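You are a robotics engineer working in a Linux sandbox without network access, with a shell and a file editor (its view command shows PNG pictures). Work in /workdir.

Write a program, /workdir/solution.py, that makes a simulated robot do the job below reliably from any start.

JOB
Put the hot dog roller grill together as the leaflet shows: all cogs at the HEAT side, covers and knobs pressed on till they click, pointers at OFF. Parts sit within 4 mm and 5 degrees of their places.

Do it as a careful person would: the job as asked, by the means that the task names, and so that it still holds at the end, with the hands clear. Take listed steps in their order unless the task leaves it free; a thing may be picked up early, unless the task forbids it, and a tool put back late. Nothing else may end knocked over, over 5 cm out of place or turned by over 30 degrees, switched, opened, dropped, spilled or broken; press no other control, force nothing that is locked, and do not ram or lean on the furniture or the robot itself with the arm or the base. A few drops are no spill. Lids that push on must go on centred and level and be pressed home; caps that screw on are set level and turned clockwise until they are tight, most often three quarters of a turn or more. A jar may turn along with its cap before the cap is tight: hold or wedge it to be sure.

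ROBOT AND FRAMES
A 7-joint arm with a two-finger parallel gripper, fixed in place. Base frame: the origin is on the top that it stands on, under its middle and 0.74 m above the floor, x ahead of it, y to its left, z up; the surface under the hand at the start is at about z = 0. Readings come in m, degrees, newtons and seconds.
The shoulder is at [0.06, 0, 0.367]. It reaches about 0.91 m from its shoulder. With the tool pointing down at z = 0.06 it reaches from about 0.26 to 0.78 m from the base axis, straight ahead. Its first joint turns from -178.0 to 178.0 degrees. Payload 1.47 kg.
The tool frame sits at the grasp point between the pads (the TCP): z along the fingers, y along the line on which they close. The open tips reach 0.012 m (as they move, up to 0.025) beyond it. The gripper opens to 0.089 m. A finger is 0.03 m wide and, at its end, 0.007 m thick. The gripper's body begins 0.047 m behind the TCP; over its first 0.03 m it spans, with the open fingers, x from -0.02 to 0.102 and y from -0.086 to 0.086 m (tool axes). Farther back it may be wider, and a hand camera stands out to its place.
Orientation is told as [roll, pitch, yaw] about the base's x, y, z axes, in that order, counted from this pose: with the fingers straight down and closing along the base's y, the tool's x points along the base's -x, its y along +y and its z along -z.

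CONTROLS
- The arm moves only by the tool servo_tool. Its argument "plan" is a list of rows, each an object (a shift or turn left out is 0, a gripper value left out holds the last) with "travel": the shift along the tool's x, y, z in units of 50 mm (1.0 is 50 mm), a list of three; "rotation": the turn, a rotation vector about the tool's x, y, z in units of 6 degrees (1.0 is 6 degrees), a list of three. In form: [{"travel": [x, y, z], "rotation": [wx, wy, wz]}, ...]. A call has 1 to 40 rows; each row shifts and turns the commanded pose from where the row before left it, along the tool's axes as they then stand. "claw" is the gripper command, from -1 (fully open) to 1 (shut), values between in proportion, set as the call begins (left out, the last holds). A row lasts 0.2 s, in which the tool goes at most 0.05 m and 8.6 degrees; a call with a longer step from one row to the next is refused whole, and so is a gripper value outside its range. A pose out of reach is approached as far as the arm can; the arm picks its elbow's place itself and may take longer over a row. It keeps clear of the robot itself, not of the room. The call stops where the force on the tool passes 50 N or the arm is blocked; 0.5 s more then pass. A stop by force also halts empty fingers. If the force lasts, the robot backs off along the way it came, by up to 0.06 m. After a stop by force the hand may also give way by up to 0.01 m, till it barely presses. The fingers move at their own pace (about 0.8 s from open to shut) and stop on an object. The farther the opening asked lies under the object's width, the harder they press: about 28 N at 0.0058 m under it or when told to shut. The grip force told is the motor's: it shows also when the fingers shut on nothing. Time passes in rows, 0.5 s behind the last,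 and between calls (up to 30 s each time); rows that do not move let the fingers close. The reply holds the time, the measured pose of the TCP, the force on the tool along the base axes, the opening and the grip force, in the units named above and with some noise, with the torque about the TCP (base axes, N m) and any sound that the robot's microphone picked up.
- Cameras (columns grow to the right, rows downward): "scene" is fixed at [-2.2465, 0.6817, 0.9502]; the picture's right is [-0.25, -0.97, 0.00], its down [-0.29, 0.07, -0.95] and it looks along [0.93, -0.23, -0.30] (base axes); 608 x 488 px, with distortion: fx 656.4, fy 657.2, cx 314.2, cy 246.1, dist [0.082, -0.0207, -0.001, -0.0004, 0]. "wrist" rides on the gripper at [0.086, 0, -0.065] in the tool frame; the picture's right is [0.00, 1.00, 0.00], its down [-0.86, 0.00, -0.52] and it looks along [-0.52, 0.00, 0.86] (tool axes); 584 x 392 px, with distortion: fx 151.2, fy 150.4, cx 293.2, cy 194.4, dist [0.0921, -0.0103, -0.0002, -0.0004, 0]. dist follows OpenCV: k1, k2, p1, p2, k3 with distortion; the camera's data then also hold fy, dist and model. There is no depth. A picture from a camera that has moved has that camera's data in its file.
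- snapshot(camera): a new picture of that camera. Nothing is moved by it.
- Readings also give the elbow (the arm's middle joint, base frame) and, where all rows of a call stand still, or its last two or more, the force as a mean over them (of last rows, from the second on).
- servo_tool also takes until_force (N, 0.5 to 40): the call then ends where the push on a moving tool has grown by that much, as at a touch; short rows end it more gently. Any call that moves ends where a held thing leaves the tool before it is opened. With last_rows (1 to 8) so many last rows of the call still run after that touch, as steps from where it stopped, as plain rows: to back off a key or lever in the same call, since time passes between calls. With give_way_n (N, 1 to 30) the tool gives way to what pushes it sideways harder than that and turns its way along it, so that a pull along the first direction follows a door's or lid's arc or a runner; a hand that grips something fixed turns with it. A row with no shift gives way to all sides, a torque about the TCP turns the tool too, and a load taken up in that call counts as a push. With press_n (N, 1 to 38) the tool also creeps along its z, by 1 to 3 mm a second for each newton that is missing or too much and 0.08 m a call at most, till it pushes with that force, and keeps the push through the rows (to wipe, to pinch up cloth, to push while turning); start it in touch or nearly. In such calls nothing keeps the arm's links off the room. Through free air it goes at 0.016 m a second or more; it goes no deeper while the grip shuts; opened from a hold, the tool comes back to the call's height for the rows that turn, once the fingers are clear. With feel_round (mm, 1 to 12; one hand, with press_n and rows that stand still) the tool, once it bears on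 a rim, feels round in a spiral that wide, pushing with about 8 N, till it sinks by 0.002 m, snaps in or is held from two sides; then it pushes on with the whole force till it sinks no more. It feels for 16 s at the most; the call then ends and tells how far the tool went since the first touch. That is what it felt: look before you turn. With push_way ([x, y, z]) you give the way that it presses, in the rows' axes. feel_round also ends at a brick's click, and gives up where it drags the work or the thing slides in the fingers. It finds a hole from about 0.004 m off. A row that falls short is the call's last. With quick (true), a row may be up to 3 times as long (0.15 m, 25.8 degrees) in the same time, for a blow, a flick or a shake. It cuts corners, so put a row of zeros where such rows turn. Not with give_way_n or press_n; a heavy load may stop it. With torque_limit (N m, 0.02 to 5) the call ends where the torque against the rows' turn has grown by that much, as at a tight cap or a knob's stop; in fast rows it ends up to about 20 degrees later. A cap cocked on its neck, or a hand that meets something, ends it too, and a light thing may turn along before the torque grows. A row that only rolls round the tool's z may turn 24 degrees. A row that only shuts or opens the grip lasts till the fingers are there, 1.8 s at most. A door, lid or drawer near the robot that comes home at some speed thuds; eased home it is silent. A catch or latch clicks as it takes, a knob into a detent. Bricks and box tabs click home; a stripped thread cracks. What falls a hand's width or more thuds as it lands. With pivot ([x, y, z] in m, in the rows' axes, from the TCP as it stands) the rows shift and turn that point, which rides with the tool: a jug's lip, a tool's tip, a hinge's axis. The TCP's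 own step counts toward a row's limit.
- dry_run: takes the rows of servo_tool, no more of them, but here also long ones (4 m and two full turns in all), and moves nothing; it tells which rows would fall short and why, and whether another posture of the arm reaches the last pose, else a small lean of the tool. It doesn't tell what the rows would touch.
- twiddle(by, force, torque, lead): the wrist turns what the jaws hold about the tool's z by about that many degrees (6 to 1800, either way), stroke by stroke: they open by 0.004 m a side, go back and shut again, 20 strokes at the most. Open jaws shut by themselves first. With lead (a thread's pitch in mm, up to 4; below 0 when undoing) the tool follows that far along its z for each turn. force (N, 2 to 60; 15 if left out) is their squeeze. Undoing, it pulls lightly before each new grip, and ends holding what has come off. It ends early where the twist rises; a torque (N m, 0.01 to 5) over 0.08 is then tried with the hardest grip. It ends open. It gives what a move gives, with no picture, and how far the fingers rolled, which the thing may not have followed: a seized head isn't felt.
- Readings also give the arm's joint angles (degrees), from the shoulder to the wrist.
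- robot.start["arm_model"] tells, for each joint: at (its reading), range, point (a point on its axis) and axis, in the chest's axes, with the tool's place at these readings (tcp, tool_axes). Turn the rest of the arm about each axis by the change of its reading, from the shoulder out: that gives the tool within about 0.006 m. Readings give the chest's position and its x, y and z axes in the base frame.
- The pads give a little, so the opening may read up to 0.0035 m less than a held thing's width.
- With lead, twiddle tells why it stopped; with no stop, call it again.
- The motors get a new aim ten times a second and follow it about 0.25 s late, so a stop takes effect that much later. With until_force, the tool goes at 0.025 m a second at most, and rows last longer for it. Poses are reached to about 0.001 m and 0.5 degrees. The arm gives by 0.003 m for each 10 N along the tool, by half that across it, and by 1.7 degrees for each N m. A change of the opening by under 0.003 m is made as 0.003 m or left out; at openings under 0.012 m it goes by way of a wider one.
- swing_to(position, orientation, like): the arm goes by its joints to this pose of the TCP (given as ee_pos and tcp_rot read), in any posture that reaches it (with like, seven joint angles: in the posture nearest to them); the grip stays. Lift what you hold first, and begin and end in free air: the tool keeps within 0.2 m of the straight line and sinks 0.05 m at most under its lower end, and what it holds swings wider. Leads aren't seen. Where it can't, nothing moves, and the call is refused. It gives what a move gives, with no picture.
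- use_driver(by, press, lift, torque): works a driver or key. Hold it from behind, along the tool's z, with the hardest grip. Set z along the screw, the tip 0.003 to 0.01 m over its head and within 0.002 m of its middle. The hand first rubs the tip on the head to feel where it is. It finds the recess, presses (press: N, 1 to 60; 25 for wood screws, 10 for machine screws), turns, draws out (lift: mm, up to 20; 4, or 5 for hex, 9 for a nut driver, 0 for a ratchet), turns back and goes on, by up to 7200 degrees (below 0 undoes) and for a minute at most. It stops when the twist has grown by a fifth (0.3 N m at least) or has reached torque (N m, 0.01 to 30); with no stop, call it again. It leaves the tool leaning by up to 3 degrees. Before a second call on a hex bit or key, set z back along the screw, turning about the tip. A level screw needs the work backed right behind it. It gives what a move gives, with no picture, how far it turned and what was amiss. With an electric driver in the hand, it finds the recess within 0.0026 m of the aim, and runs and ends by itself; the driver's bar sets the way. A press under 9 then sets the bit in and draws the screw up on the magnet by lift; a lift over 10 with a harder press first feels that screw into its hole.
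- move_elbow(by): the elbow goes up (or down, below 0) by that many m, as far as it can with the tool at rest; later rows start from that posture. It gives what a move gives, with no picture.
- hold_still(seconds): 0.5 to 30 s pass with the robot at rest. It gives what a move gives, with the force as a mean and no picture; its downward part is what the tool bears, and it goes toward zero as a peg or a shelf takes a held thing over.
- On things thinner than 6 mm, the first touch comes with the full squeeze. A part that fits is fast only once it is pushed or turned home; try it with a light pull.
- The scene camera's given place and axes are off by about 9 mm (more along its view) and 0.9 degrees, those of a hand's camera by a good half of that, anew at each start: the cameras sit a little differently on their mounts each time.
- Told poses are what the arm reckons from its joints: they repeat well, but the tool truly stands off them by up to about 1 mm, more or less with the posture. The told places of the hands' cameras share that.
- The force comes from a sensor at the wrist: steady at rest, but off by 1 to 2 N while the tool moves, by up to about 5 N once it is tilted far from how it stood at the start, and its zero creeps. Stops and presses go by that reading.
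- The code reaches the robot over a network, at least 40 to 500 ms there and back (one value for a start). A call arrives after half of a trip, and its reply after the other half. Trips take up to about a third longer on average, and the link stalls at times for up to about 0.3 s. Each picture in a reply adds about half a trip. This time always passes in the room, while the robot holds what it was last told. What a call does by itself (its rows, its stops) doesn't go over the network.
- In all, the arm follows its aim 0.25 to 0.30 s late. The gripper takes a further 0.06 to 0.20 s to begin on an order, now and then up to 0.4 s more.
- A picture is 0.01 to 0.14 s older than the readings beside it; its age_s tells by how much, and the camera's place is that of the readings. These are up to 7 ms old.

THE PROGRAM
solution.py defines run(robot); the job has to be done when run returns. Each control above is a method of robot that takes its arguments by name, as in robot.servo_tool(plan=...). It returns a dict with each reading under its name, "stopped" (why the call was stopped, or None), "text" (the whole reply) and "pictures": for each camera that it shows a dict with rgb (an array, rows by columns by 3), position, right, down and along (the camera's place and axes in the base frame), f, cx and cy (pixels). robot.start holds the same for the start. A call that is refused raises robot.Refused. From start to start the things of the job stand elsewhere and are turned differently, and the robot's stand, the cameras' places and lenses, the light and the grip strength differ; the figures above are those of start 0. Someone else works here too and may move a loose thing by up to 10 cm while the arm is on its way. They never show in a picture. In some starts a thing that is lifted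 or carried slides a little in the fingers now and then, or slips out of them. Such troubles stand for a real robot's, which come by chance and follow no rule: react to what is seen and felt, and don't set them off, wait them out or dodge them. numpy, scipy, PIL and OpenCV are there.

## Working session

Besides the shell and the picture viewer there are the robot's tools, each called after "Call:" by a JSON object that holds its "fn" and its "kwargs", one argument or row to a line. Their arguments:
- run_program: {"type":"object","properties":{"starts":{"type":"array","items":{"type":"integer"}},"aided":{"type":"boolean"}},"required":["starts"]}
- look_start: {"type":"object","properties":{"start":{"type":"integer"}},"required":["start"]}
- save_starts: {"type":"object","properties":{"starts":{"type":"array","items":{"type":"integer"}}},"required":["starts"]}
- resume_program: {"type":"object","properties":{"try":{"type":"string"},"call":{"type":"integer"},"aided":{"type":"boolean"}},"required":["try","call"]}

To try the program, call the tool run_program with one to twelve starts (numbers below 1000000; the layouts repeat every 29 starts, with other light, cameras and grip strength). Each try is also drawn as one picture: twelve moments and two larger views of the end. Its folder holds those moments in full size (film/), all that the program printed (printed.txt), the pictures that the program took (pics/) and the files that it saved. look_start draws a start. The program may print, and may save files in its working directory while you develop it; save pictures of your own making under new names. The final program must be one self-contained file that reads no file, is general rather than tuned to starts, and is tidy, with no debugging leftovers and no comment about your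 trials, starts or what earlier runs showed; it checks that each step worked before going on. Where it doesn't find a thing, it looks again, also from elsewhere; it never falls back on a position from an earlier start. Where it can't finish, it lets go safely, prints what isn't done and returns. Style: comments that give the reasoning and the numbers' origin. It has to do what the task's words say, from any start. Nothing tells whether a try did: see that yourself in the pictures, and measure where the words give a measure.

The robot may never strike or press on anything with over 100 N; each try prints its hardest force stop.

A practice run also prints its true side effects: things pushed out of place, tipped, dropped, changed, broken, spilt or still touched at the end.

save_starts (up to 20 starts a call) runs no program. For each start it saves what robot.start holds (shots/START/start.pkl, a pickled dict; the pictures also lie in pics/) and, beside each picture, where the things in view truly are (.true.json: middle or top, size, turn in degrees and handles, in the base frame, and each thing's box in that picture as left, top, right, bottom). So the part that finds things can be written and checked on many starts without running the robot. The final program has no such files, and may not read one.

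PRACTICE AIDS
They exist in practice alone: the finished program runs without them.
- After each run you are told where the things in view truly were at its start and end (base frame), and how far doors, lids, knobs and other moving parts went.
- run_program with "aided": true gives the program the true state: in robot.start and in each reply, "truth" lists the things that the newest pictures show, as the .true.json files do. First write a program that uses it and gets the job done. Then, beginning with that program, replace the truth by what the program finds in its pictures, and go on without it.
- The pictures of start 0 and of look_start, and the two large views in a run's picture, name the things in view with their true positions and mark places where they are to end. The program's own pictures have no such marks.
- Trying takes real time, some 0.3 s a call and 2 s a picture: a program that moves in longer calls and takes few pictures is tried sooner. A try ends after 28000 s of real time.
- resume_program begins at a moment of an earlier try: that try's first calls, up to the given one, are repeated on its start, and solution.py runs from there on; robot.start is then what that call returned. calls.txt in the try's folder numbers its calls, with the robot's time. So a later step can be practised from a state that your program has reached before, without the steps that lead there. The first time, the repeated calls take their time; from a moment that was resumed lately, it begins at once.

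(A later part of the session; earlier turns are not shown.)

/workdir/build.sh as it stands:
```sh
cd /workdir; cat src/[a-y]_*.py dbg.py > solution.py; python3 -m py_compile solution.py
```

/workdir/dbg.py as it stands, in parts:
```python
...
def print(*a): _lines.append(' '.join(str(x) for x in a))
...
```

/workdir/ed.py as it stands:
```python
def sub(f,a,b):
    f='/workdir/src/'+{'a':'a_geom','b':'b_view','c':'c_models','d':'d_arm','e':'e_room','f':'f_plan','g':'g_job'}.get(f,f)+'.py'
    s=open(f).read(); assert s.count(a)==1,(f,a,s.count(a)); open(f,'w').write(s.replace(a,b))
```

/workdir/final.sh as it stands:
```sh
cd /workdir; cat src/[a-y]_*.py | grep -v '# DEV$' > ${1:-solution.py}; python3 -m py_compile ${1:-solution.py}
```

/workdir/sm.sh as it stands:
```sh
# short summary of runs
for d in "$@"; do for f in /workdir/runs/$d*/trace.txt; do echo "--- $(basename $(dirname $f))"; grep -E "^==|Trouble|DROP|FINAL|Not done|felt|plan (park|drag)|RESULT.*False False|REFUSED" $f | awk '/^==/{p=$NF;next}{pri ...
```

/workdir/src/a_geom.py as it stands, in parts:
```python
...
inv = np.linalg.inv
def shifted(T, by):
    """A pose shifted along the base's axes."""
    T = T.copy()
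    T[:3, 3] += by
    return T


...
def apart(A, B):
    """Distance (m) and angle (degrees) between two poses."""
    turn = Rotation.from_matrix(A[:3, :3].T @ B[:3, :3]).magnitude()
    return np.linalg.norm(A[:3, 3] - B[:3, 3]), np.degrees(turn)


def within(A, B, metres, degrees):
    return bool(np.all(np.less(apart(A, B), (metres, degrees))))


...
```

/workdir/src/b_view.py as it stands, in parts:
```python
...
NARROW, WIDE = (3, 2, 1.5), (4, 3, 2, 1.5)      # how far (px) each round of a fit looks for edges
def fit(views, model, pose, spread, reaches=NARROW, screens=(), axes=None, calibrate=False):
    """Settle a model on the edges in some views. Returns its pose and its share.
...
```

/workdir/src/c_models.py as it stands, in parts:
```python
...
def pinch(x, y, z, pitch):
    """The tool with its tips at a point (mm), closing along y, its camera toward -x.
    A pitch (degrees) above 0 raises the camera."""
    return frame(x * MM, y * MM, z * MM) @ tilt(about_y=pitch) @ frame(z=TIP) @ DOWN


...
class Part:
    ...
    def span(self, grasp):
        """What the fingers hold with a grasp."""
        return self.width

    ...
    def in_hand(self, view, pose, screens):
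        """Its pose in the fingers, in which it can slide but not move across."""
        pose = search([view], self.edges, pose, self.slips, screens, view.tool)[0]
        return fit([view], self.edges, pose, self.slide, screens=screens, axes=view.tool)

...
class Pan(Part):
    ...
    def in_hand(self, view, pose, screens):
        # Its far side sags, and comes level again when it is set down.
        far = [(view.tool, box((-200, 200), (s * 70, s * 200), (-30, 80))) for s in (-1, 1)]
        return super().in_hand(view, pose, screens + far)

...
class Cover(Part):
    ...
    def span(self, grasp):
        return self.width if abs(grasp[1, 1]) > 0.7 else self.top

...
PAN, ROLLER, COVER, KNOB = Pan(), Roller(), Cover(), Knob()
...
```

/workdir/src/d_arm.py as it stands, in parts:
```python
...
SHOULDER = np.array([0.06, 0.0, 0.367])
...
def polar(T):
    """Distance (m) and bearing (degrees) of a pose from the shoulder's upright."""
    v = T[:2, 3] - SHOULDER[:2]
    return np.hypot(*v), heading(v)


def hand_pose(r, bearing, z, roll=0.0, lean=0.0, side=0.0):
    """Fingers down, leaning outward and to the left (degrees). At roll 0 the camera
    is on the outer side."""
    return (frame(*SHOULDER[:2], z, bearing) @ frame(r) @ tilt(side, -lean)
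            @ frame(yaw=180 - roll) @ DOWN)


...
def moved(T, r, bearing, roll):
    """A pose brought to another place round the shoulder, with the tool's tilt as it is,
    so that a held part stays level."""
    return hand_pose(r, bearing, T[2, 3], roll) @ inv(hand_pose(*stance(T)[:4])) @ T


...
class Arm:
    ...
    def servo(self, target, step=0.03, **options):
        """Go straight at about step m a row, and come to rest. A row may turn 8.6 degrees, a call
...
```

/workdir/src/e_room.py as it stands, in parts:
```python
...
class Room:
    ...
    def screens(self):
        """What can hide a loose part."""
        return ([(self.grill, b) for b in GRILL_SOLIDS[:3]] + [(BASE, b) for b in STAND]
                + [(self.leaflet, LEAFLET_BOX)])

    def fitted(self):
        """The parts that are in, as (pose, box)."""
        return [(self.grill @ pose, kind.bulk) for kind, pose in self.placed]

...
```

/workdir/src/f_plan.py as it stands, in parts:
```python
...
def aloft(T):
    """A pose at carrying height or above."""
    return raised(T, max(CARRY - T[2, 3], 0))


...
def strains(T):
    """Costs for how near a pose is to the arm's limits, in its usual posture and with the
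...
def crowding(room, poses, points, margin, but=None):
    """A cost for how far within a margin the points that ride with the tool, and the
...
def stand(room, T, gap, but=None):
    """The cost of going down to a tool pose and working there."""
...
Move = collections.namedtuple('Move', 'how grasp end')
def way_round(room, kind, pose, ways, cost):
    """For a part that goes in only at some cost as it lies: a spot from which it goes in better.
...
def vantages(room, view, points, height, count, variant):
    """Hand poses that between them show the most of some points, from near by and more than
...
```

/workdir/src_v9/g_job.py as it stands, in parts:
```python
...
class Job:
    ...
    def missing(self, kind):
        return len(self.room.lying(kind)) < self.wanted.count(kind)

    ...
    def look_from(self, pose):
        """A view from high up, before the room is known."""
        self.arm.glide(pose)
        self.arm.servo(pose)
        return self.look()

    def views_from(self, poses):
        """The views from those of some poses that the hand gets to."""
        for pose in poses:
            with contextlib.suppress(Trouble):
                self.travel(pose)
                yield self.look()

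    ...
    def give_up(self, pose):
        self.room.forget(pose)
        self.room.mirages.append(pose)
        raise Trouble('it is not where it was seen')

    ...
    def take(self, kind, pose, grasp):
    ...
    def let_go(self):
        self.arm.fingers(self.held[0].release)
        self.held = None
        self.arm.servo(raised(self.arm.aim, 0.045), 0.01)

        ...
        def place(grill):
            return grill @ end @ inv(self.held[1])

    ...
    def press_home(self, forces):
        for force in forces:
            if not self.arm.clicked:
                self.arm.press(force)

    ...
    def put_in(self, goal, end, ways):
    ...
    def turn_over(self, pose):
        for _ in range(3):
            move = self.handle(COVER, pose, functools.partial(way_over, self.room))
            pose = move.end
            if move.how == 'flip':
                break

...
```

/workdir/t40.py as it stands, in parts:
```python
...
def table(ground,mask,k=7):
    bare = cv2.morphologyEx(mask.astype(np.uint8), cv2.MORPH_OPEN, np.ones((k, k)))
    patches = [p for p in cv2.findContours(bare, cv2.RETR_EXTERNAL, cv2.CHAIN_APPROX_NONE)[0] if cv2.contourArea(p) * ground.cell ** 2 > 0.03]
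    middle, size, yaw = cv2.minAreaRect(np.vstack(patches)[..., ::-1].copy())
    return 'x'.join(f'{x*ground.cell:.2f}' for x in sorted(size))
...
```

```bash
cd /workdir && cat > p6.py <<'EOF'
from ed import sub
sub('f','''and about six times over the grill's walls.''','''and nearly seven times over the grill's walls.''')
sub('g','''class Job:
    def __init__''','''class Job:
    """The steps, and what is done when one of them goes wrong."""

    def __init__''')
sub('g','''    def missing(self, kind):
''','''    def missing(self, kind):
        """Whether fewer parts of a kind are known than are still needed."""
''')
sub('g','''        """Find the grill, calibrate the camera on it, and map the table."""
''','''        """Find the grill, calibrate the camera on it, and map the table. The hand stays over the
        leaflet's 27 cm until it is near the grill. Each attempt looks from other bearings."""
''')
sub('g','''        views = [self.look_from(hand_pose(0.36, polar(arm.aim)[1] + (0, 40, -40)[attempt], 0.4, 0, 10))]
''','''        bearing = polar(arm.aim)[1] + (0, 40, -40)[attempt]
        views = [self.look_from(hand_pose(0.36, bearing, 0.4, 0, 10))]
''')
sub('g','''        views += [self.look_from(hand_pose(0.42, bearing + turn, 0.36, 0, 20)) for turn in (45, -45, 0)]
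''','''        views += [self.look_from(hand_pose(0.42, bearing + by, 0.36, 0, 20)) for by in (45, -45, 0)]
''')
sub('g','''            close = [self.look_from(hand_pose(max(r, 0.28), bearing, 0.24, roll)) for roll in (-100, 0, 100)]
''','''            close = [self.look_from(hand_pose(max(r, 0.28), bearing, 0.24, roll))
                     for roll in (-100, 0, 100)]
''')
sub('g','''        middle, reach = (SHOULDER, 0.86) if around is None else (around[:3, 3], 0.2)
''','''        # Parts are moved by up to 10 cm, and roll about as far when they fall.
        middle, reach, height, count = ((SHOULDER, 0.86, 0.28, 6) if around is None
                                        else (around[:3, 3], 0.2, 0.22, 4))
''')
sub('g','''        poses = vantages(room, self.view, points, *((0.28, 6) if around is None else (0.22, 4)), self.surveys)
''','''        poses = vantages(room, self.view, points, height, count, self.surveys)
''')
sub('g','''        """It stands loose, so it may have been moved."""
''','''        """It stands loose, so it may have been moved. What is within one view's error is left."""
''')
sub('g','''        screens = room.fitted() + ([(view.tool @ self.held[1], self.held[0].bulk)] if self.held else [])
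''','''        screens = room.fitted()
        if self.held:
            screens.append((view.tool @ self.held[1], self.held[0].bulk))
''')
sub('g','''        """Settle a loose part on close views; whoever else works here may have moved it."""
''','''        """Settle a loose part's pose, in place, on close views; whoever else works here may have
        moved it. One that lies on other things keeps its pose unless the views are clear."""
''')
sub('g','''    def give_up(self, pose):
''','''    def give_up(self, pose):
        """Strike a part off the list."""
''')
sub('g','''        pose, share = kind.in_hand(view, view.tool @ grip, self.room.screens() + self.room.fitted())
        new = inv(view.tool) @ pose
''','''        pose, share = kind.in_hand(view, view.tool @ grip, self.room.screens() + self.room.fitted())
''')
sub('g','''        print('  grip', ((new[:3, 3]''','''        new = inv(view.tool) @ pose  # DEV
        print('  grip', ((new[:3, 3]''')
sub('g','''            self.held = kind, new
''','''            self.held = kind, inv(view.tool) @ pose
''')
sub('g','''                cost += min(strains(aloft(T))[self.arm.flipped], 20) + crowding(self.room, poses, points, 0.008)
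''','''                cost += min(strains(aloft(T))[self.arm.flipped], 20)
                cost += crowding(self.room, poses, points, 0.008)
''')
sub('g','''            distance, angle = apart(arm.aim, pose)
''','''            length, angle = apart(arm.aim, pose)
''')
sub('g','''            elif distance > 0.0005:
''','''            elif length > 0.0005:
''')
sub('g','''        arm.servo(target, **({'step': 0.005, 'until_force': 8} if arm.aim[2, 3] > target[2, 3] + 0.002 else {}))
''','''        if arm.aim[2, 3] > target[2, 3] + 0.002:
            arm.servo(target, 0.005, until_force=8)
        else:
            arm.servo(target)
''')
sub('g','''        some depth lower. Returns how much higher it is; the pads and the arm give by 1 mm."""
''','''        some depth lower. Returns how much higher it is. 3 N are just over the force's error
        in motion, and the pads and the arm give by 1 mm under them."""
''')
sub('g','''        """Go over a part and see exactly how it lies. Returns the move that plan makes of that."""
''','''        """Go over a part and see exactly how it lies, from 10 cm and then from 3.5 cm over its
        grasp. Returns the move that plan makes of that."""
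''')
sub('g','''    def take(self, kind, pose, grasp):
        arm, room = self.arm, self.room
''','''    def take(self, kind, pose, grasp):
        """Grip a part and lift it. Until that has worked, the grasp counts as a failure."""
        arm, room = self.arm, self.room
''')
sub('g','''        if abs(arm.gap - kind.span(grasp)) > 0.003:
''','''        if abs(arm.gap - kind.span(grasp)) > 0.003:     # more than the pads give
''')
sub('g','''        """4 N let the pads' rubber take a part along."""
''','''        """Slide a part over the table. 4 N let the pads' rubber take it along."""
''')
sub('g','''    def let_go(self):
''','''    def let_go(self):
        """Open just enough, and rise until the tips are over the part."""
''')
sub('g','''        """Lower the held part onto its place."""
''','''        """Lower the held part onto its place until it bears 6 N, giving way to the sides so that
        pins, slots and guides can lead it."""
''')
sub('g','''    def press_home(self, forces):
        for force''','''    def press_home(self, forces):
        """Press no harder than the click needs."""
        for force''')
sub('g','''        for view in self.views_from([aloft(self.arm.aim)] + vantages(room, self.view, marks, 0.19, 2, self.surveys)):
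''','''        poses = [aloft(self.arm.aim)] + vantages(room, self.view, marks, 0.19, 2, self.surveys)
        for view in self.views_from(poses):
''')
sub('g','''    def put_in(self, goal, end, ways):
''','''    def put_in(self, goal, end, ways):
        """Fit the held part; end is the likeness of its goal that suits the grasp."""
''')
sub('g','''        good = down = within(pose, place, 0.003, 3.3)
''','''        # The job's 4 mm and 5 degrees, less what a view may be off.
        good = down = within(pose, place, 0.003, 3.3)
''')
sub('g','''    def turn_over(self, pose):
''','''    def turn_over(self, pose):
        """Lay a cover that is on its back the right way up."""
''')
sub('g','''        last = room.grill if self.lost is None else self.lost
''','''        # First near by, then all over, then on top of things where one was lost.
        last = room.grill if self.lost is None else self.lost
''')
EOF
python3 p6.py && sh build.sh && sh final.sh v/fin1.py && awk 'length>100 {print FNR": "length": "$0}' v/fin1.py; (python3 replay.py v/fin1.py 051_start237 051_start226 & python3 replay.py v/fin1.py 051_start219 051_start244; wait)
```

```text
173: 101:         # any change of colour counts. The factors bring all to about the contrast of a grey picture.
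912: 101:         guess, share = fit(views, kind.edges, guess, (5, 5, height, 0, 0, 5), NARROW, screens, level)
1172: 101:         steps = (0.08, 30, 0.13, 45, 15) if self.width or self.flipped else (0.13, 50, 0.13, 110, 25)
1249: 101:     return max((fit([view], grill_edges, T, (10, 10, 10, 0, 0, 3), WIDE) for T in poses), key=second)
1579: 103:     grasps = [upper @ like @ pinch(-14, 0, 3, pitch) for like in COVER.likenesses for pitch in (0, 15)]
1612: 102:     """For a cover on its back: turn it over, if need be after moving it to where that can be done."""
1671: 104:                 and any(stand(room, shifted(level, by) @ g, kind.opening, pose) < bound for g in grasps)
1672: 106:                 and all(stand(room, shifted(tool, k * by), 0, pose) < np.inf for k in (0.25, 0.5, 0.75))):
1685: 101:         move = way_round(room, kind, pose, ways, cost) or (cost < np.inf and Move('fit', grasp, end))
1696: 103:         np.arange(0.2, 0.61, 0.1) + 0.033 * (variant % 3), np.arange(-120, 120, 12) + 5 * variant % 12,
051_start237 405 of 458 ("servo_tool vs hold_still ['claw', 'plan'] 4 1", False) 94s
051_start219 405 of 408 ended 104s
051_start226 380 of 383 ended 89s
051_start244 422 of 425 ended 101s
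```

```bash
cd /workdir && cat > p7.py <<'EOF'
from ed import sub
sub('b','''        # any change of colour counts. The factors bring all to about the contrast of a grey picture.
''','''        # any change of colour counts. The factors give all about the contrast of a grey picture.
''')
sub('c','''        guess, share = fit(views, kind.edges, guess, (5, 5, height, 0, 0, 5), NARROW, screens, level)
''','''        guess, share = fit(views, kind.edges, guess, spread, screens=screens, axes=level)
''')
sub('c','''    ranges = {**kind.ranges, 2: (height, 5)}
''','''    ranges, spread = {**kind.ranges, 2: (height, 5)}, (5, 5, height, 0, 0, 5)
''')
sub('d','''        steps = (0.08, 30, 0.13, 45, 15) if self.width or self.flipped else (0.13, 50, 0.13, 110, 25)
''','''        careful = self.width or self.flipped
        steps = (0.08, 30, 0.13, 45, 15) if careful else (0.13, 50, 0.13, 110, 25)
''')
sub('e','''    return max((fit([view], grill_edges, T, (10, 10, 10, 0, 0, 3), WIDE) for T in poses), key=second)
''','''    fits = [fit([view], grill_edges, T, (10, 10, 10, 0, 0, 3), WIDE) for T in poses]
    return max(fits, key=second)
''')
sub('f','''    grasps = [upper @ like @ pinch(-14, 0, 3, pitch) for like in COVER.likenesses for pitch in (0, 15)]
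''','''    grasps = [upper @ like @ pinch(-14, 0, 3, pitch)
              for like in COVER.likenesses for pitch in (0, 15)]
''')
sub('f','''turn it over, if need be after moving it to where that can be done."""''','''turn it over, or first move it to where that can be done."""''')
sub('f','''        if (cost < bound + 3
                and any(stand(room, shifted(level, by) @ g, kind.opening, pose) < bound for g in grasps)
                and all(stand(room, shifted(tool, k * by), 0, pose) < np.inf for k in (0.25, 0.5, 0.75))):
''','''        after = (stand(room, shifted(level, by) @ g, kind.opening, pose) for g in grasps)
        midway = (stand(room, shifted(tool, k * by), 0, pose) for k in (0.25, 0.5, 0.75))
        if cost < bound + 3 and any(pick < bound for pick in after) and max(midway) < np.inf:
''')
sub('f','''        move = way_round(room, kind, pose, ways, cost) or (cost < np.inf and Move('fit', grasp, end))
''','''        direct = Move('fit', grasp, end) if cost < np.inf else None
        move = way_round(room, kind, pose, ways, cost) or direct
''')
sub('f','''    poses = [hand_pose(r, bearing, height, roll) for r, bearing, roll in itertools.product(
        np.arange(0.2, 0.61, 0.1) + 0.033 * (variant % 3), np.arange(-120, 120, 12) + 5 * variant % 12,
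        np.array([-120, -30, 60]) + 20 * (variant % 4))]
''','''    poses = [hand_pose(r, bearing, height, roll)
             for r in np.arange(0.2, 0.61, 0.1) + 0.033 * (variant % 3)
             for bearing in np.arange(-120, 120, 12) + 5 * variant % 12
             for roll in np.array([-120, -30, 60]) + 20 * (variant % 4)]
''')
EOF
python3 p7.py && sh build.sh && sh final.sh v/fin1.py && awk 'length>100 {print FNR": "length": "$0}' v/fin1.py; (python3 replay.py v/fin1.py 051_start228 050_start203 050_start206 & python3 replay.py v/fin1.py 046_start146 046_start153 046_start162; wait)
```

```text
046_start146 344 of 415 ("swing_to vs swing_to ['like', 'orientation', 'position'] 13 13", np.float64(15.16580204373367)) 86s
051_start228 390 of 393 ended 88s
046_start153 339 of 413 ("swing_to vs swing_to ['like', 'orientation', 'position'] 13 13", np.float64(13.055922252642617)) 75s
050_start203 397 of 400 ended 99s
046_start162 374 of 410 ("swing_to vs swing_to ['like', 'orientation', 'position'] 13 13", np.float64(319.1002732780697)) 104s
050_start206 398 of 401 ended 113s
```

Call:
{"fn": "run_program", "kwargs": {
  "starts": [231,227,246,247,248,249,250,251,252,253,254,255],
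  "aided": true
}}

```text
start 231: the program ran to its end; ended at 855 s after 457 calls; force stops 0; side effects: none; picture: runs/052_start231/film.png
truly, at the start (base frame, m): roller grill middle [0.278, -0.262, 0.055], turned -91.0 degrees; drip pan middle [0.214, -0.561, 0.009], turned -11.0 degrees; roller middle [0.269, 0.113, 0.024], turned 1.0 degrees; roller middle [0.27, 0.065, 0.024], turned -179.0 degrees; roller middle [0.271, 0.019, 0.024], turned 1.0 degrees; roller middle [0.272, -0.028, 0.024], turned 1.0 degrees; roller middle [0.273, -0.076, 0.024], turned -179.0 degrees; bearing cover middle [0.359, -0.566, 0.008], turned 0.0 degrees; control knob middle [-0.019, -0.662, 0.01], turned 14.0 degrees; bearing cover middle [0.412, -0.565, 0.008], turned 0.0 degrees; control knob middle [0.327, -0.739, 0.01], turned 164.0 degrees
truly, at the end (base frame, m): roller grill middle [0.278, -0.262, 0.055], turned -91.0 degrees; drip pan middle [0.308, -0.263, 0.059], turned -1.0 degrees; roller middle [0.38, -0.265, 0.086], turned -91.0 degrees; roller middle [0.273, -0.262, 0.086], turned -91.0 degrees; roller middle [0.308, -0.263, 0.086], turned -91.0 degrees; roller middle [0.344, -0.264, 0.086], turned -91.0 degrees; roller middle [0.236, -0.262, 0.086], turned -91.0 degrees; bearing cover middle [0.311, -0.143, 0.108], turned 89.0 degrees; control knob middle [0.172, -0.175, 0.06], turned -92.0 degrees; bearing cover middle [0.305, -0.383, 0.108], turned 89.0 degrees; control knob middle [0.168, -0.344, 0.06], turned -90.0 degrees; grill leaflet middle [0.542, -0.367, 0.133], turned -90.0 degrees; drying cradle middle [0.271, 0.017, 0.012], turned -88.0 degrees

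start 227: the program ran to its end; ended at 681 s after 396 calls; force stops 0; side effects: none; picture: runs/052_start227/film.png
truly, at the start (base frame, m): roller grill middle [0.393, 0.031, 0.055], turned -136.0 degrees; drip pan middle [0.533, -0.218, 0.009], turned -34.0 degrees; roller middle [0.112, 0.308, 0.024], turned 55.0 degrees; roller middle [0.151, 0.28, 0.024], turned -125.0 degrees; roller middle [0.189, 0.253, 0.024], turned 55.0 degrees; roller middle [0.227, 0.226, 0.024], turned 55.0 degrees; roller middle [0.266, 0.198, 0.024], turned -125.0 degrees; bearing cover middle [0.662, -0.153, 0.008], turned 49.0 degrees; control knob middle [0.592, -0.353, 0.01], turned -132.0 degrees; bearing cover middle [0.82, -0.048, 0.008], turned -131.0 degrees; control knob middle [0.68, -0.312, 0.01], turned -177.0 degrees; grill leaflet middle [0.6, 0.206, 0.133], turned -47.0 degrees; drying cradle middle [0.189, 0.253, 0.012], turned -35.0 degrees
truly, at the end (base frame, m): roller grill middle [0.393, 0.031, 0.055], turned -136.0 degrees; drip pan middle [0.416, 0.01, 0.059], turned 44.0 degrees; roller middle [0.364, 0.062, 0.086], turned -136.0 degrees; roller middle [0.389, 0.035, 0.086], turned -136.0 degrees; roller middle [0.415, 0.01, 0.086], turned -136.0 degrees; roller middle [0.44, -0.016, 0.086], turned -136.0 degrees; roller middle [0.465, -0.042, 0.086], turned -136.0 degrees; bearing cover middle [0.5, 0.094, 0.108], turned 44.0 degrees; control knob middle [0.379, 0.168, 0.06], turned -136.0 degrees; bearing cover middle [0.329, -0.074, 0.108], turned 44.0 degrees; control knob middle [0.257, 0.049, 0.06], turned -136.0 degrees; grill leaflet middle [0.6, 0.206, 0.133], turned -47.0 degrees; drying cradle middle [0.186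, 0.255, 0.012], turned -36.0 degrees

start 246: the program ran to its end; ended at 704 s after 419 calls; force stops 0; side effects: none; picture: runs/052_start246/film.png
truly, at the start (base frame, m): roller grill middle [0.299, 0.235, 0.055], turned -88.0 degrees; drip pan middle [0.213, -0.033, 0.009], turned -88.0 degrees; roller middle [0.201, 0.637, 0.024], turned 19.0 degrees; roller middle [0.217, 0.591, 0.024], turned -161.0 degrees; roller middle [0.232, 0.548, 0.024], turned 19.0 degrees; roller middle [0.247, 0.503, 0.024], turned 19.0 degrees; roller middle [0.262, 0.458, 0.024], turned -161.0 degrees; bearing cover middle [0.387, -0.087, 0.008], turned -173.0 degrees; control knob middle [0.246, -0.16, 0.01], turned -155.0 degrees; bearing cover middle [0.451, -0.078, 0.008], turned -3.0 degrees; drying cradle middle [0.232, 0.547, 0.012], turned -71.0 degrees
truly, at the end (base frame, m): roller grill middle [0.299, 0.235, 0.055], turned -88.0 degrees; drip pan middle [0.329, 0.238, 0.059], turned 92.0 degrees; roller middle [0.365, 0.238, 0.086], turned -88.0 degrees; roller middle [0.329, 0.236, 0.086], turned -88.0 degrees; roller middle [0.293, 0.236, 0.086], turned -88.0 degrees; roller middle [0.257, 0.234, 0.086], turned -88.0 degrees; roller middle [0.401, 0.239, 0.086], turned -88.0 degrees; bearing cover middle [0.324, 0.356, 0.108], turned -88.0 degrees; control knob middle [0.188, 0.317, 0.06], turned -88.0 degrees; bearing cover middle [0.333, 0.117, 0.108], turned 92.0 degrees; control knob middle [0.194, 0.147, 0.06], turned -88.0 degrees; grill leaflet middle [0.596, 0.191, 0.133], turned -88.0 degrees; drying cradle middle [0.232, 0.547, 0.012], turned -71.0 degrees

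start 247: the program ran to its end; ended at 913 s after 467 calls; force stops 0; side effects: none; picture: runs/052_start247/film.png
truly, at the start (base frame, m): roller grill middle [0.33, 0.226, 0.055], turned -90.0 degrees; drip pan middle [0.244, -0.051, 0.009], turned 67.0 degrees; roller middle [0.207, 0.633, 0.024], turned 30.0 degrees; roller middle [0.231, 0.591, 0.024], turned -150.0 degrees; roller middle [0.254, 0.551, 0.024], turned 30.0 degrees; roller middle [0.277, 0.51, 0.024], turned 30.0 degrees; roller middle [0.301, 0.469, 0.024], turned -150.0 degrees; bearing cover middle [0.387, -0.046, 0.008], turned 1.0 degrees; control knob middle [0.191, -0.222, 0.01], turned -21.0 degrees; bearing cover middle [0.495, -0.179, 0.008], turned 175.0 degrees; control knob middle [0.389, -0.216, 0.01], turned -9.0 degrees; drying cradle middle [0.254, 0.551, 0.012], turned -60.0 degrees
truly, at the end (base frame, m): roller grill middle [0.33, 0.226, 0.055], turned -90.0 degrees; drip pan middle [0.359, 0.227, 0.059], turned 90.0 degrees; roller middle [0.395, 0.226, 0.086], turned -90.0 degrees; roller middle [0.359, 0.226, 0.086], turned -90.0 degrees; roller middle [0.288, 0.227, 0.086], turned -90.0 degrees; roller middle [0.324, 0.227, 0.086], turned -90.0 degrees; roller middle [0.432, 0.226, 0.086], turned -90.0 degrees; bearing cover middle [0.36, 0.106, 0.108], turned 90.0 degrees; control knob middle [0.222, 0.141, 0.06], turned -90.0 degrees; bearing cover middle [0.359, 0.346, 0.108], turned -90.0 degrees; control knob middle [0.221, 0.311, 0.06], turned -90.0 degrees; grill leaflet middle [0.589, 0.204, 0.133], turned -89.0 degrees; drying cradle middle [0.253, 0.552, 0.012], turned -60.0 degrees

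start 248: the program ran to its end; ended at 784 s after 368 calls; force stops 0; side effects: none; picture: runs/052_start248/film.png
truly, at the start (base frame, m): roller grill middle [0.28, 0.256, 0.055], turned -94.0 degrees; drip pan middle [0.22, 0.01, 0.009], turned -90.0 degrees; roller middle [0.268, 0.68, 0.024], turned -23.0 degrees; roller middle [0.25, 0.636, 0.024], turned 157.0 degrees; roller middle [0.232, 0.594, 0.024], turned -23.0 degrees; roller middle [0.214, 0.55, 0.024], turned -23.0 degrees; roller middle [0.195, 0.506, 0.024], turned 157.0 degrees; bearing cover middle [0.355, -0.058, 0.008], turned -8.0 degrees; control knob middle [0.146, -0.235, 0.01], turned -86.0 degrees; bearing cover middle [0.412, -0.015, 0.008], turned 0.0 degrees; control knob middle [0.275, -0.155, 0.01], turned -102.0 degrees; grill leaflet middle [0.542, 0.27, 0.133], turned -90.0 degrees; drying cradle middle [0.232, 0.593, 0.012], turned -113.0 degrees
truly, at the end (base frame, m): roller grill middle [0.28, 0.256, 0.055], turned -94.0 degrees; drip pan middle [0.31, 0.256, 0.059], turned 86.0 degrees; roller middle [0.238, 0.259, 0.086], turned -94.0 degrees; roller middle [0.274, 0.256, 0.086], turned -94.0 degrees; roller middle [0.31, 0.254, 0.086], turned -94.0 degrees; roller middle [0.345, 0.251, 0.086], turned -94.0 degrees; roller middle [0.381, 0.25, 0.086], turned -94.0 degrees; bearing cover middle [0.317, 0.374, 0.108], turned 86.0 degrees; control knob middle [0.166, 0.178, 0.06], turned -94.0 degrees; bearing cover middle [0.302, 0.135, 0.108], turned 86.0 degrees; control knob middle [0.177, 0.348, 0.06], turned -93.0 degrees; grill leaflet middle [0.542, 0.27, 0.133], turned -90.0 degrees; drying cradle middle [0.233, 0.596, 0.012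], turned -113.0 degrees

start 249: the program ran to its end; ended at 765 s after 408 calls; force stops 0; side effects: none; picture: runs/052_start249/film.png
truly, at the start (base frame, m): roller grill middle [0.32, 0.034, 0.055], turned -94.0 degrees; drip pan middle [0.178, -0.25, 0.009], turned -86.0 degrees; roller middle [0.239, 0.415, 0.024], turned -3.0 degrees; roller middle [0.237, 0.367, 0.024], turned 177.0 degrees; roller middle [0.234, 0.321, 0.024], turned -3.0 degrees; roller middle [0.232, 0.274, 0.024], turned -3.0 degrees; roller middle [0.229, 0.226, 0.024], turned 177.0 degrees; bearing cover middle [0.397, -0.297, 0.008], turned -7.0 degrees; bearing cover middle [0.462, -0.265, 0.008], turned 0.0 degrees; control knob middle [0.269, -0.417, 0.01], turned 97.0 degrees; drying cradle middle [0.234, 0.321, 0.012], turned -93.0 degrees
truly, at the end (base frame, m): roller grill middle [0.32, 0.034, 0.055], turned -94.0 degrees; drip pan middle [0.351, 0.033, 0.059], turned -4.0 degrees; roller middle [0.423, 0.027, 0.086], turned -94.0 degrees; roller middle [0.386, 0.029, 0.086], turned -94.0 degrees; roller middle [0.351, 0.032, 0.086], turned -94.0 degrees; roller middle [0.315, 0.034, 0.086], turned -94.0 degrees; roller middle [0.278, 0.037, 0.086], turned -94.0 degrees; bearing cover middle [0.359, 0.152, 0.108], turned 86.0 degrees; control knob middle [0.207, -0.043, 0.06], turned -93.0 degrees; bearing cover middle [0.342, -0.088, 0.108], turned 86.0 degrees; control knob middle [0.219, 0.126, 0.06], turned -94.0 degrees; grill leaflet middle [0.597, 0.011, 0.133], turned -89.0 degrees; drying cradle middle [0.234, 0.32, 0.012], turned -93.0 degrees

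start 250: the program ran to its end; ended at 776 s after 438 calls; force stops 0; side effects: none; picture: runs/052_start250/film.png
truly, at the start (base frame, m): roller grill middle [0.304, 0.214, 0.055], turned -93.0 degrees; drip pan middle [0.237, -0.081, 0.009], turned -107.0 degrees; roller middle [0.263, 0.627, 0.024], turned -19.0 degrees; roller middle [0.248, 0.581, 0.024], turned 161.0 degrees; roller middle [0.233, 0.538, 0.024], turned -19.0 degrees; roller middle [0.218, 0.493, 0.024], turned -19.0 degrees; roller middle [0.202, 0.448, 0.024], turned 161.0 degrees; bearing cover middle [0.393, -0.06, 0.008], turned -6.0 degrees; bearing cover middle [0.489, -0.101, 0.008], turned -4.0 degrees; control knob middle [0.25, -0.252, 0.01], turned -103.0 degrees; drying cradle middle [0.233, 0.537, 0.012], turned -109.0 degrees; grill leaflet middle [0.58, 0.265, 0.133], turned -90.0 degrees
truly, at the end (base frame, m): roller grill middle [0.304, 0.214, 0.055], turned -93.0 degrees; drip pan middle [0.334, 0.213, 0.059], turned 87.0 degrees; roller middle [0.406, 0.209, 0.086], turned -93.0 degrees; roller middle [0.37, 0.21, 0.086], turned -93.0 degrees; roller middle [0.298, 0.214, 0.086], turned -93.0 degrees; roller middle [0.334, 0.212, 0.086], turned -93.0 degrees; roller middle [0.263, 0.216, 0.086], turned -93.0 degrees; bearing cover middle [0.328, 0.093, 0.108], turned 87.0 degrees; control knob middle [0.201, 0.304, 0.06], turned -93.0 degrees; bearing cover middle [0.34, 0.333, 0.108], turned 87.0 degrees; control knob middle [0.192, 0.135, 0.06], turned -93.0 degrees; grill leaflet middle [0.58, 0.265, 0.133], turned -90.0 degrees; drying cradle middle [0.233, 0.536, 0.012], turned -109.0 degrees

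start 251: the program ran to its end; ended at 771 s after 414 calls; force stops 0; side effects: none; picture: runs/052_start251/film.png
truly, at the start (base frame, m): roller grill middle [0.313, 0.115, 0.055], turned -90.0 degrees; drip pan middle [0.275, -0.184, 0.009], turned -90.0 degrees; roller middle [0.212, 0.507, 0.024], turned 7.0 degrees; roller middle [0.218, 0.459, 0.024], turned -173.0 degrees; roller middle [0.223, 0.413, 0.024], turned 7.0 degrees; roller middle [0.228, 0.367, 0.024], turned 7.0 degrees; roller middle [0.234, 0.319, 0.024], turned -173.0 degrees; bearing cover middle [0.412, -0.19, 0.008], turned -2.0 degrees; bearing cover middle [0.492, -0.2, 0.008], turned 0.0 degrees; control knob middle [0.29, -0.317, 0.01], turned -36.0 degrees; grill leaflet middle [0.598, 0.136, 0.133], turned -89.0 degrees; drying cradle middle [0.223, 0.413, 0.012], turned -83.0 degrees
truly, at the end (base frame, m): roller grill middle [0.313, 0.115, 0.055], turned -90.0 degrees; drip pan middle [0.344, 0.115, 0.059], turned 0.0 degrees; roller middle [0.416, 0.115, 0.086], turned -90.0 degrees; roller middle [0.379, 0.115, 0.086], turned -90.0 degrees; roller middle [0.343, 0.117, 0.086], turned -90.0 degrees; roller middle [0.307, 0.116, 0.086], turned -90.0 degrees; roller middle [0.271, 0.115, 0.086], turned -90.0 degrees; bearing cover middle [0.342, 0.235, 0.108], turned 90.0 degrees; control knob middle [0.204, 0.2, 0.06], turned -90.0 degrees; bearing cover middle [0.344, -0.005, 0.108], turned 90.0 degrees; control knob middle [0.205, 0.03, 0.06], turned -89.0 degrees; grill leaflet middle [0.598, 0.136, 0.133], turned -89.0 degrees; drying cradle middle [0.223, 0.411, 0.012], turned -84.0 degrees

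start 252: the program ran to its end; ended at 908 s after 502 calls; force stops 0; side effects: none; picture: runs/052_start252/film.png
truly, at the start (base frame, m): roller grill middle [0.354, 0.02, 0.055], turned -38.0 degrees; drip pan middle [0.544, -0.162, 0.009], turned -52.0 degrees; roller middle [0.086, 0.374, 0.024], turned 48.0 degrees; roller middle [0.122, 0.342, 0.024], turned -132.0 degrees; roller middle [0.156, 0.311, 0.024], turned 48.0 degrees; roller middle [0.19, 0.279, 0.024], turned 48.0 degrees; roller middle [0.226, 0.247, 0.024], turned -132.0 degrees; bearing cover middle [0.646, -0.083, 0.008], turned 45.0 degrees; control knob middle [0.66, -0.387, 0.01], turned -170.0 degrees; bearing cover middle [0.752, -0.074, 0.008], turned 37.0 degrees; control knob middle [0.698, -0.282, 0.01], turned -83.0 degrees
truly, at the end (base frame, m): roller grill middle [0.354, 0.02, 0.055], turned -38.0 degrees; drip pan middle [0.373, 0.042, 0.059], turned -38.0 degrees; roller middle [0.328, -0.014, 0.086], turned -38.0 degrees; roller middle [0.352, 0.014, 0.086], turned -38.0 degrees; roller middle [0.418, 0.099, 0.086], turned -38.0 degrees; roller middle [0.396, 0.071, 0.086], turned -38.0 degrees; roller middle [0.374, 0.042, 0.086], turned -38.0 degrees; bearing cover middle [0.467, -0.031, 0.108], turned -39.0 degrees; control knob middle [0.354, -0.118, 0.06], turned -40.0 degrees; bearing cover middle [0.279, 0.118, 0.108], turned -38.0 degrees; control knob middle [0.221, -0.012, 0.06], turned -38.0 degrees; grill leaflet middle [0.563, 0.252, 0.133], turned -45.0 degrees; drying cradle middle [0.157, 0.309, 0.012], turned -43.0 degrees

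start 253: the program ran to its end; ended at 816 s after 443 calls; force stops 0; side effects: none; picture: runs/052_start253/film.png
truly, at the start (base frame, m): roller grill middle [0.278, -0.285, 0.055], turned -86.0 degrees; drip pan middle [0.175, -0.538, 0.009], turned 5.0 degrees; roller middle [0.301, 0.125, 0.024], turned -17.0 degrees; roller middle [0.287, 0.079, 0.024], turned 163.0 degrees; roller middle [0.273, 0.035, 0.024], turned -17.0 degrees; roller middle [0.259, -0.01, 0.024], turned -17.0 degrees; roller middle [0.245, -0.056, 0.024], turned 163.0 degrees; bearing cover middle [0.376, -0.569, 0.008], turned 13.0 degrees; control knob middle [0.172, -0.674, 0.01], turned -51.0 degrees; bearing cover middle [0.537, -0.655, 0.008], turned 32.0 degrees; control knob middle [0.264, -0.705, 0.01], turned 15.0 degrees
truly, at the end (base frame, m): roller grill middle [0.278, -0.285, 0.055], turned -86.0 degrees; drip pan middle [0.308, -0.284, 0.059], turned 4.0 degrees; roller middle [0.38, -0.278, 0.086], turned -86.0 degrees; roller middle [0.309, -0.284, 0.086], turned -86.0 degrees; roller middle [0.345, -0.281, 0.086], turned -86.0 degrees; roller middle [0.273, -0.286, 0.086], turned -86.0 degrees; roller middle [0.236, -0.287, 0.086], turned -86.0 degrees; bearing cover middle [0.3, -0.163, 0.108], turned 94.0 degrees; control knob middle [0.165, -0.208, 0.06], turned -86.0 degrees; bearing cover middle [0.317, -0.403, 0.108], turned 94.0 degrees; control knob middle [0.177, -0.378, 0.06], turned -88.0 degrees; grill leaflet middle [0.558, -0.277, 0.133], turned -87.0 degrees; drying cradle middle [0.272, 0.033, 0.012], turned -107.0 degrees

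start 254: the program ran to its end; ended at 921 s after 531 calls; force stops 0; side effects: none; picture: runs/052_start254/film.png
truly, at the start (base frame, m): roller grill middle [0.312, -0.165, 0.055], turned -88.0 degrees; drip pan middle [0.067, -0.426, 0.009], turned -162.0 degrees; roller middle [0.374, 0.313, 0.014], turned -12.0 degrees; roller middle [0.322, 0.154, 0.024], turned 180.0 degrees; roller middle [0.322, 0.108, 0.024], turned 0.0 degrees; roller middle [0.322, 0.061, 0.024], turned 0.0 degrees; roller middle [0.322, 0.013, 0.024], turned 180.0 degrees; bearing cover middle [0.346, -0.457, 0.008], turned -13.0 degrees; control knob middle [0.261, -0.59, 0.01], turned -34.0 degrees; bearing cover middle [0.543, -0.52, 0.008], turned -12.0 degrees; control knob middle [0.233, -0.523, 0.01], turned 38.0 degrees
truly, at the end (base frame, m): roller grill middle [0.312, -0.166, 0.055], turned -88.0 degrees; drip pan middle [0.342, -0.164, 0.059], turned -178.0 degrees; roller middle [0.413, -0.163, 0.086], turned -88.0 degrees; roller middle [0.306, -0.167, 0.086], turned -88.0 degrees; roller middle [0.342, -0.165, 0.086], turned -88.0 degrees; roller middle [0.378, -0.164, 0.086], turned -88.0 degrees; roller middle [0.27, -0.168, 0.086], turned -88.0 degrees; bearing cover middle [0.338, -0.045, 0.108], turned 92.0 degrees; control knob middle [0.201, -0.084, 0.06], turned -89.0 degrees; bearing cover middle [0.345, -0.285, 0.108], turned 91.0 degrees; control knob middle [0.206, -0.254, 0.06], turned -89.0 degrees; grill leaflet middle [0.561, -0.159, 0.133], turned -93.0 degrees; drying cradle middle [0.322, 0.108, 0.012], turned -90.0 degrees

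start 255: the program ran to its end; ended at 675 s after 389 calls; force stops 3, the hardest at 53 N; side effects: none; picture: runs/052_start255/film.png
truly, at the start (base frame, m): roller grill middle [0.421, 0.047, 0.055], turned -50.0 degrees; drip pan middle [0.509, -0.217, 0.009], turned -50.0 degrees; roller middle [0.176, 0.366, 0.024], turned 32.0 degrees; roller middle [0.201, 0.325, 0.024], turned -148.0 degrees; roller middle [0.226, 0.286, 0.024], turned 32.0 degrees; roller middle [0.25, 0.246, 0.024], turned 32.0 degrees; roller middle [0.276, 0.205, 0.024], turned -148.0 degrees; bearing cover middle [0.687, -0.137, 0.008], turned 46.0 degrees; control knob middle [0.586, -0.357, 0.01], turned -93.0 degrees; bearing cover middle [0.841, -0.097, 0.008], turned 120.0 degrees; control knob middle [0.669, -0.243, 0.01], turned 87.0 degrees; grill leaflet middle [0.599, 0.239, 0.133], turned -44.0 degrees; drying cradle middle [0.226, 0.285, 0.012], turned -58.0 degrees
truly, at the end (base frame, m): roller grill middle [0.421, 0.047, 0.055], turned -50.0 degrees; drip pan middle [0.444, 0.066, 0.059], turned -50.0 degrees; roller middle [0.499, 0.112, 0.086], turned -50.0 degrees; roller middle [0.417, 0.043, 0.086], turned -50.0 degrees; roller middle [0.444, 0.066, 0.086], turned -50.0 degrees; roller middle [0.472, 0.089, 0.086], turned -50.0 degrees; roller middle [0.389, 0.02, 0.086], turned -50.0 degrees; bearing cover middle [0.367, 0.158, 0.108], turned 130.0 degrees; control knob middle [0.283, 0.042, 0.06], turned -50.0 degrees; bearing cover middle [0.521, -0.026, 0.108], turned 130.0 degrees; control knob middle [0.393, -0.088, 0.06], turned -50.0 degrees; grill leaflet middle [0.599, 0.239, 0.133], turned -44.0 degrees; drying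 cradle middle [0.226, 0.287, 0.012], turned -59.0 degrees
```

```bash
cd /workdir; sh sm.sh 052; grep -n -B8 -A5 "passed" runs/052_start255/trace.txt | cut -c1-250 | head -70
```

```text
--- 052_start227
[10] FINAL ok 2/0 2/0 2/0 2/0 0/0 1/0 1/0 1/0 0/0 1/0
--- 052_start231
[8]   plan drag [0.67 -58.06 0.04 0.00 0.00 0.00] [0.62 -56.86 0.04 1.20 0.00 0.00]
[8] bearing cover: it is not where it was seen.
[9]   plan park [0.21 -57.86 0.08 46.81 -4.11 4.37] [0.30 -85.09 0.03 9.91 -5.91 1.03]
[10] FINAL ok 0/0 1/0 0/0 0/0 1/0 0/0 1/0 1/0 1/-1 1/1
--- 052_start246
[7] bearing cover: it is not where it was seen.
[10] FINAL ok 2/0 1/0 1/0 0/0 2/0 1/0 1/0 1/0 1/0 1/0
--- 052_start247
[7] bearing cover: it slipped out of the fingers.
[7]   DROPPED bearing cover from [495 -178 20] grill frame [405 165 20] [([0.495, -0.179, 0.008], 175.0, 0, [0.0, 0.016]), ([0.387, -0.046, 0.008], 1.0, 0, [0.0, 0.016])]
[10]   plan park [0.22 41.74 0.08 -62.61 -2.76 -5.33] [0.30 80.25 0.03 -29.75 -5.21 -2.98]
[10] FINAL ok 1/0 0/0 1/0 1/0 1/0 1/0 1/0 0/0 1/0 0/0
--- 052_start248
[10] FINAL ok 2/0 2/0 1/0 1/0 0/0 0/0 1/0 1/0 1/1 1/0
--- 052_start249
[1] drip pan: it is not where it was seen.
[1]   #37 swing_to REFUSED it found no way there; nothing moved
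[10] FINAL ok 2/0 1/0 0/0 1/0 1/0 0/0 1/0 0/0 1/0 1/1
--- 052_start250
[6] roller: it is not where it was seen.
[6]   #211 swing_to REFUSED it found no way there; nothing moved
[10] FINAL ok 1/0 1/0 0/0 0/0 0/0 1/0 1/0 1/0 1/0 1/0
--- 052_start251
[2] roller: it slipped out of the fingers.
[2]   DROPPED roller from [212 506 43] grill frame [-392 -98 43] [([0.213, 0.507, 0.023], 7.0, 11, [0.004, 0.042]), ([0.218, 0.459, 0.024], -173.0, 3, [0.007, 0.04])]
[10] FINAL ok 1/0 1/0 0/0 2/0 1/0 0/0 1/0 1/0 1/0 0/1
--- 052_start252
[6] roller: the fingers cannot get at it.
[6]   #241 swing_to REFUSED it found no way there; nothing moved
[7] bearing cover: it slipped out of the fingers.
[7]   DROPPED bearing cover from [645 -82 57] grill frame [291 100 57] [([0.643, -0.089, 0.015], -132.0, 90, [0.0, 0.03]), ([0.752, -0.074, 0.008], 37.0, 0, [0.0, 0.016])]
[8]   plan park [0.60 -9.38 0.04 32.31 0.37 0.46] [0.58 -9.99 0.04 -129.99 27.58 23.13]
[10] FINAL ok 2/0 1/0 1/0 2/0 2/0 1/0 1/0 1/-1 1/0 1/-2
--- 052_start253
[1] drip pan: it slipped out of the fingers.
[1]   DROPPED drip pan from [174 -536 75] grill frame [243 -123 75] [([0.174, -0.539, 0.009], 6.0, 0, [0.0, 0.018])]
[2] roller: it is not where it was seen.
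[8]   plan drag [0.81 -53.91 0.05 0.00 35.00 0.00] [0.68 -53.91 0.05 0.00 35.00 0.00]
[10] FINAL ok 1/0 0/0 1/0 1/0 1/0 1/0 0/0 1/0 1/0 1/-2
--- 052_start254
[1] drip pan: it slipped out of the fingers.
[1]   DROPPED drip pan from [67 -425 75] grill frame [253 -253 75] [([0.066, -0.427, 0.009], -162.0, 0, [0.0, 0.018])]
[2] roller: it is not where it was seen.
[7] bearing cover: it slipped out of the fingers.
[7]   DROPPED bearing cover from [344 -456 56] grill frame [292 24 56] [([0.344, -0.457, 0.008], -10.0, 0, [0.0, 0.016]), ([0.543, -0.52, 0.008], -12.0, 0, [0.0, 0.016])]
[10] control knob: it slipped out of the fingers.
[10]   DROPPED control knob from [209 -410 55] grill frame [241 -110 55] [([0.202, -0.39, 0.01], -35.0, 0, [0.0, 0.02]), ([0.201, -0.084, 0.06], -89.0, 0, [0.05, 0.07])]
[10] FINAL ok 1/0 1/0 0/0 0/0 0/0 0/0 0/0 1/-1 1/-1 1/-1
--- 052_start255
[8]   plan drag [0.78 -7.16 0.04 90.00 25.00 0.00] [0.67 -1.60 0.04 95.56 24.88 -2.42]
[9]   felt 1.2 True
[10] FINAL ok 0/0 0/0 0/0 0/0 0/0 0/0 0/0 0/0 1/0 1/0
448-  #332 servo plan=6 t574 [281.8 42.0 130.5] [0.0 0.2 -135.2] F[-0.1 -0.5 0.1] M[0.05 -0.03 -0.03] g31.2 q[1 -22 14 178 13 24 -42]  
449-  #333 servo plan=3 t575 [281.9 41.9 130.5] [0.0 0.2 -135.2] F[0.0 -0.5 0.1] M[0.07 -0.02 -0.02] g31.2 q[1 -22 14 178 13 24 -42]  
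450-  #334 snap
451-  grip [-0. -0. -0.] [ 0. -0. -0.] 1.0 TRUE[0.8 0.7 0.8] yaw-0.8 tilt0
452-  local grill [0.1 0.4 0.4] 0.09 1.0 162
453-  #335 servo plan=3 t576 [282.6 41.8 128.1] [0.0 0.1 -134.7] F[-0.3 -0.6 0.1] M[0.07 -0.07 -0.02] g31.2 q[1 -21 14 178 13 24 -43]  
454-  #336 servo plan=30 until=6 give_=2 t582 [282.9 42.2 79.9] [-0.1 0.1 -134.7] F[-0.7 -0.3 0.2] M[0.04 -0.04 -0.02] g31.2 q[-4 -2 16 177 6 5 -39] stopped in row 26: TOUCH 
455-  touch at [0.2 0.3 1.4] 0.3
456:  #337 servo plan=10 press=14 push_=[-0.001745328365898309, 0.0017453257076118667, 0.9999969538288953] give_=3 t584 [283.0 42.3 74.6] [0.0 -0.1 -134.5] F[-0.2 -0.1 0.3] M[0.04 -0.06 -0.01] g31.7 q[2 1 8 176 -2 3 -33] stopped in row 10: the force 
457:  #338 servo plan=10 press=20 push_=[0.0017453283658983086, -0.0, 0.9999984769132876] give_=3 t585 [283.4 42.6 75.8] [0.0 -0.3 -134.4] F[0.0 1.8 3.1] M[-0.21 0.05 -0.01] g31.7 q[3 0 7 176 -3 4 -32] stopped in row 3: the force on the tool passed i
458:  #339 servo plan=10 press=26 push_=[0.005235963831419579, -2.168404344971009e-19, 0.9999862922474269] give_=3 t586 [283.3 42.9 75.3] [0.0 -0.1 -134.3] F[-1.7 -1.2 8.2] M[-0.01 0.04 -0.03] g31.7 q[4 0 7 176 -2 4 -33] stopped in row 3: the force o
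459-  #340 servo plan=1 claw=0.1 t588 [283.1 42.9 75.3] [0.0 -0.1 -134.3] F[-0.2 -0.6 0.0] M[0.05 -0.04 -0.02] g40.7 q[4 0 7 176 -2 3 -34]  {'stops so far': '3, the hardest at 53 N'}
460-  #341 servo plan=7 t590 [283.2 42.7 119.3] [0.0 -0.1 -134.3] F[0.0 -0.5 -0.1] M[0.06 -0.01 -0.02] g40.7 q[7 -17 6 178 5 20 -38]  {'stops so far': '3, the hardest at 53 N'}
461-  #342 servo plan=4 t592 [284.0 42.7 174.1] [0.0 -0.1 -134.3] F[0.0 -0.4 0.0] M[0.03 -0.02 -0.02] g40.7 q[6 -35 7 176 6 39 -39]  {'stops so far': '3, the hardest at 53 N'}
462-  #343 servo plan=3 t593 [284.0 42.8 174.0] [0.0 -0.1 -134.3] F[-0.2 -0.5 0.1] M[0.06 -0.05 -0.02] g40.7 q[6 -35 7 176 6 39 -39]  {'stops so far': '3, the hardest at 53 N'}
463-  #344 snap
```

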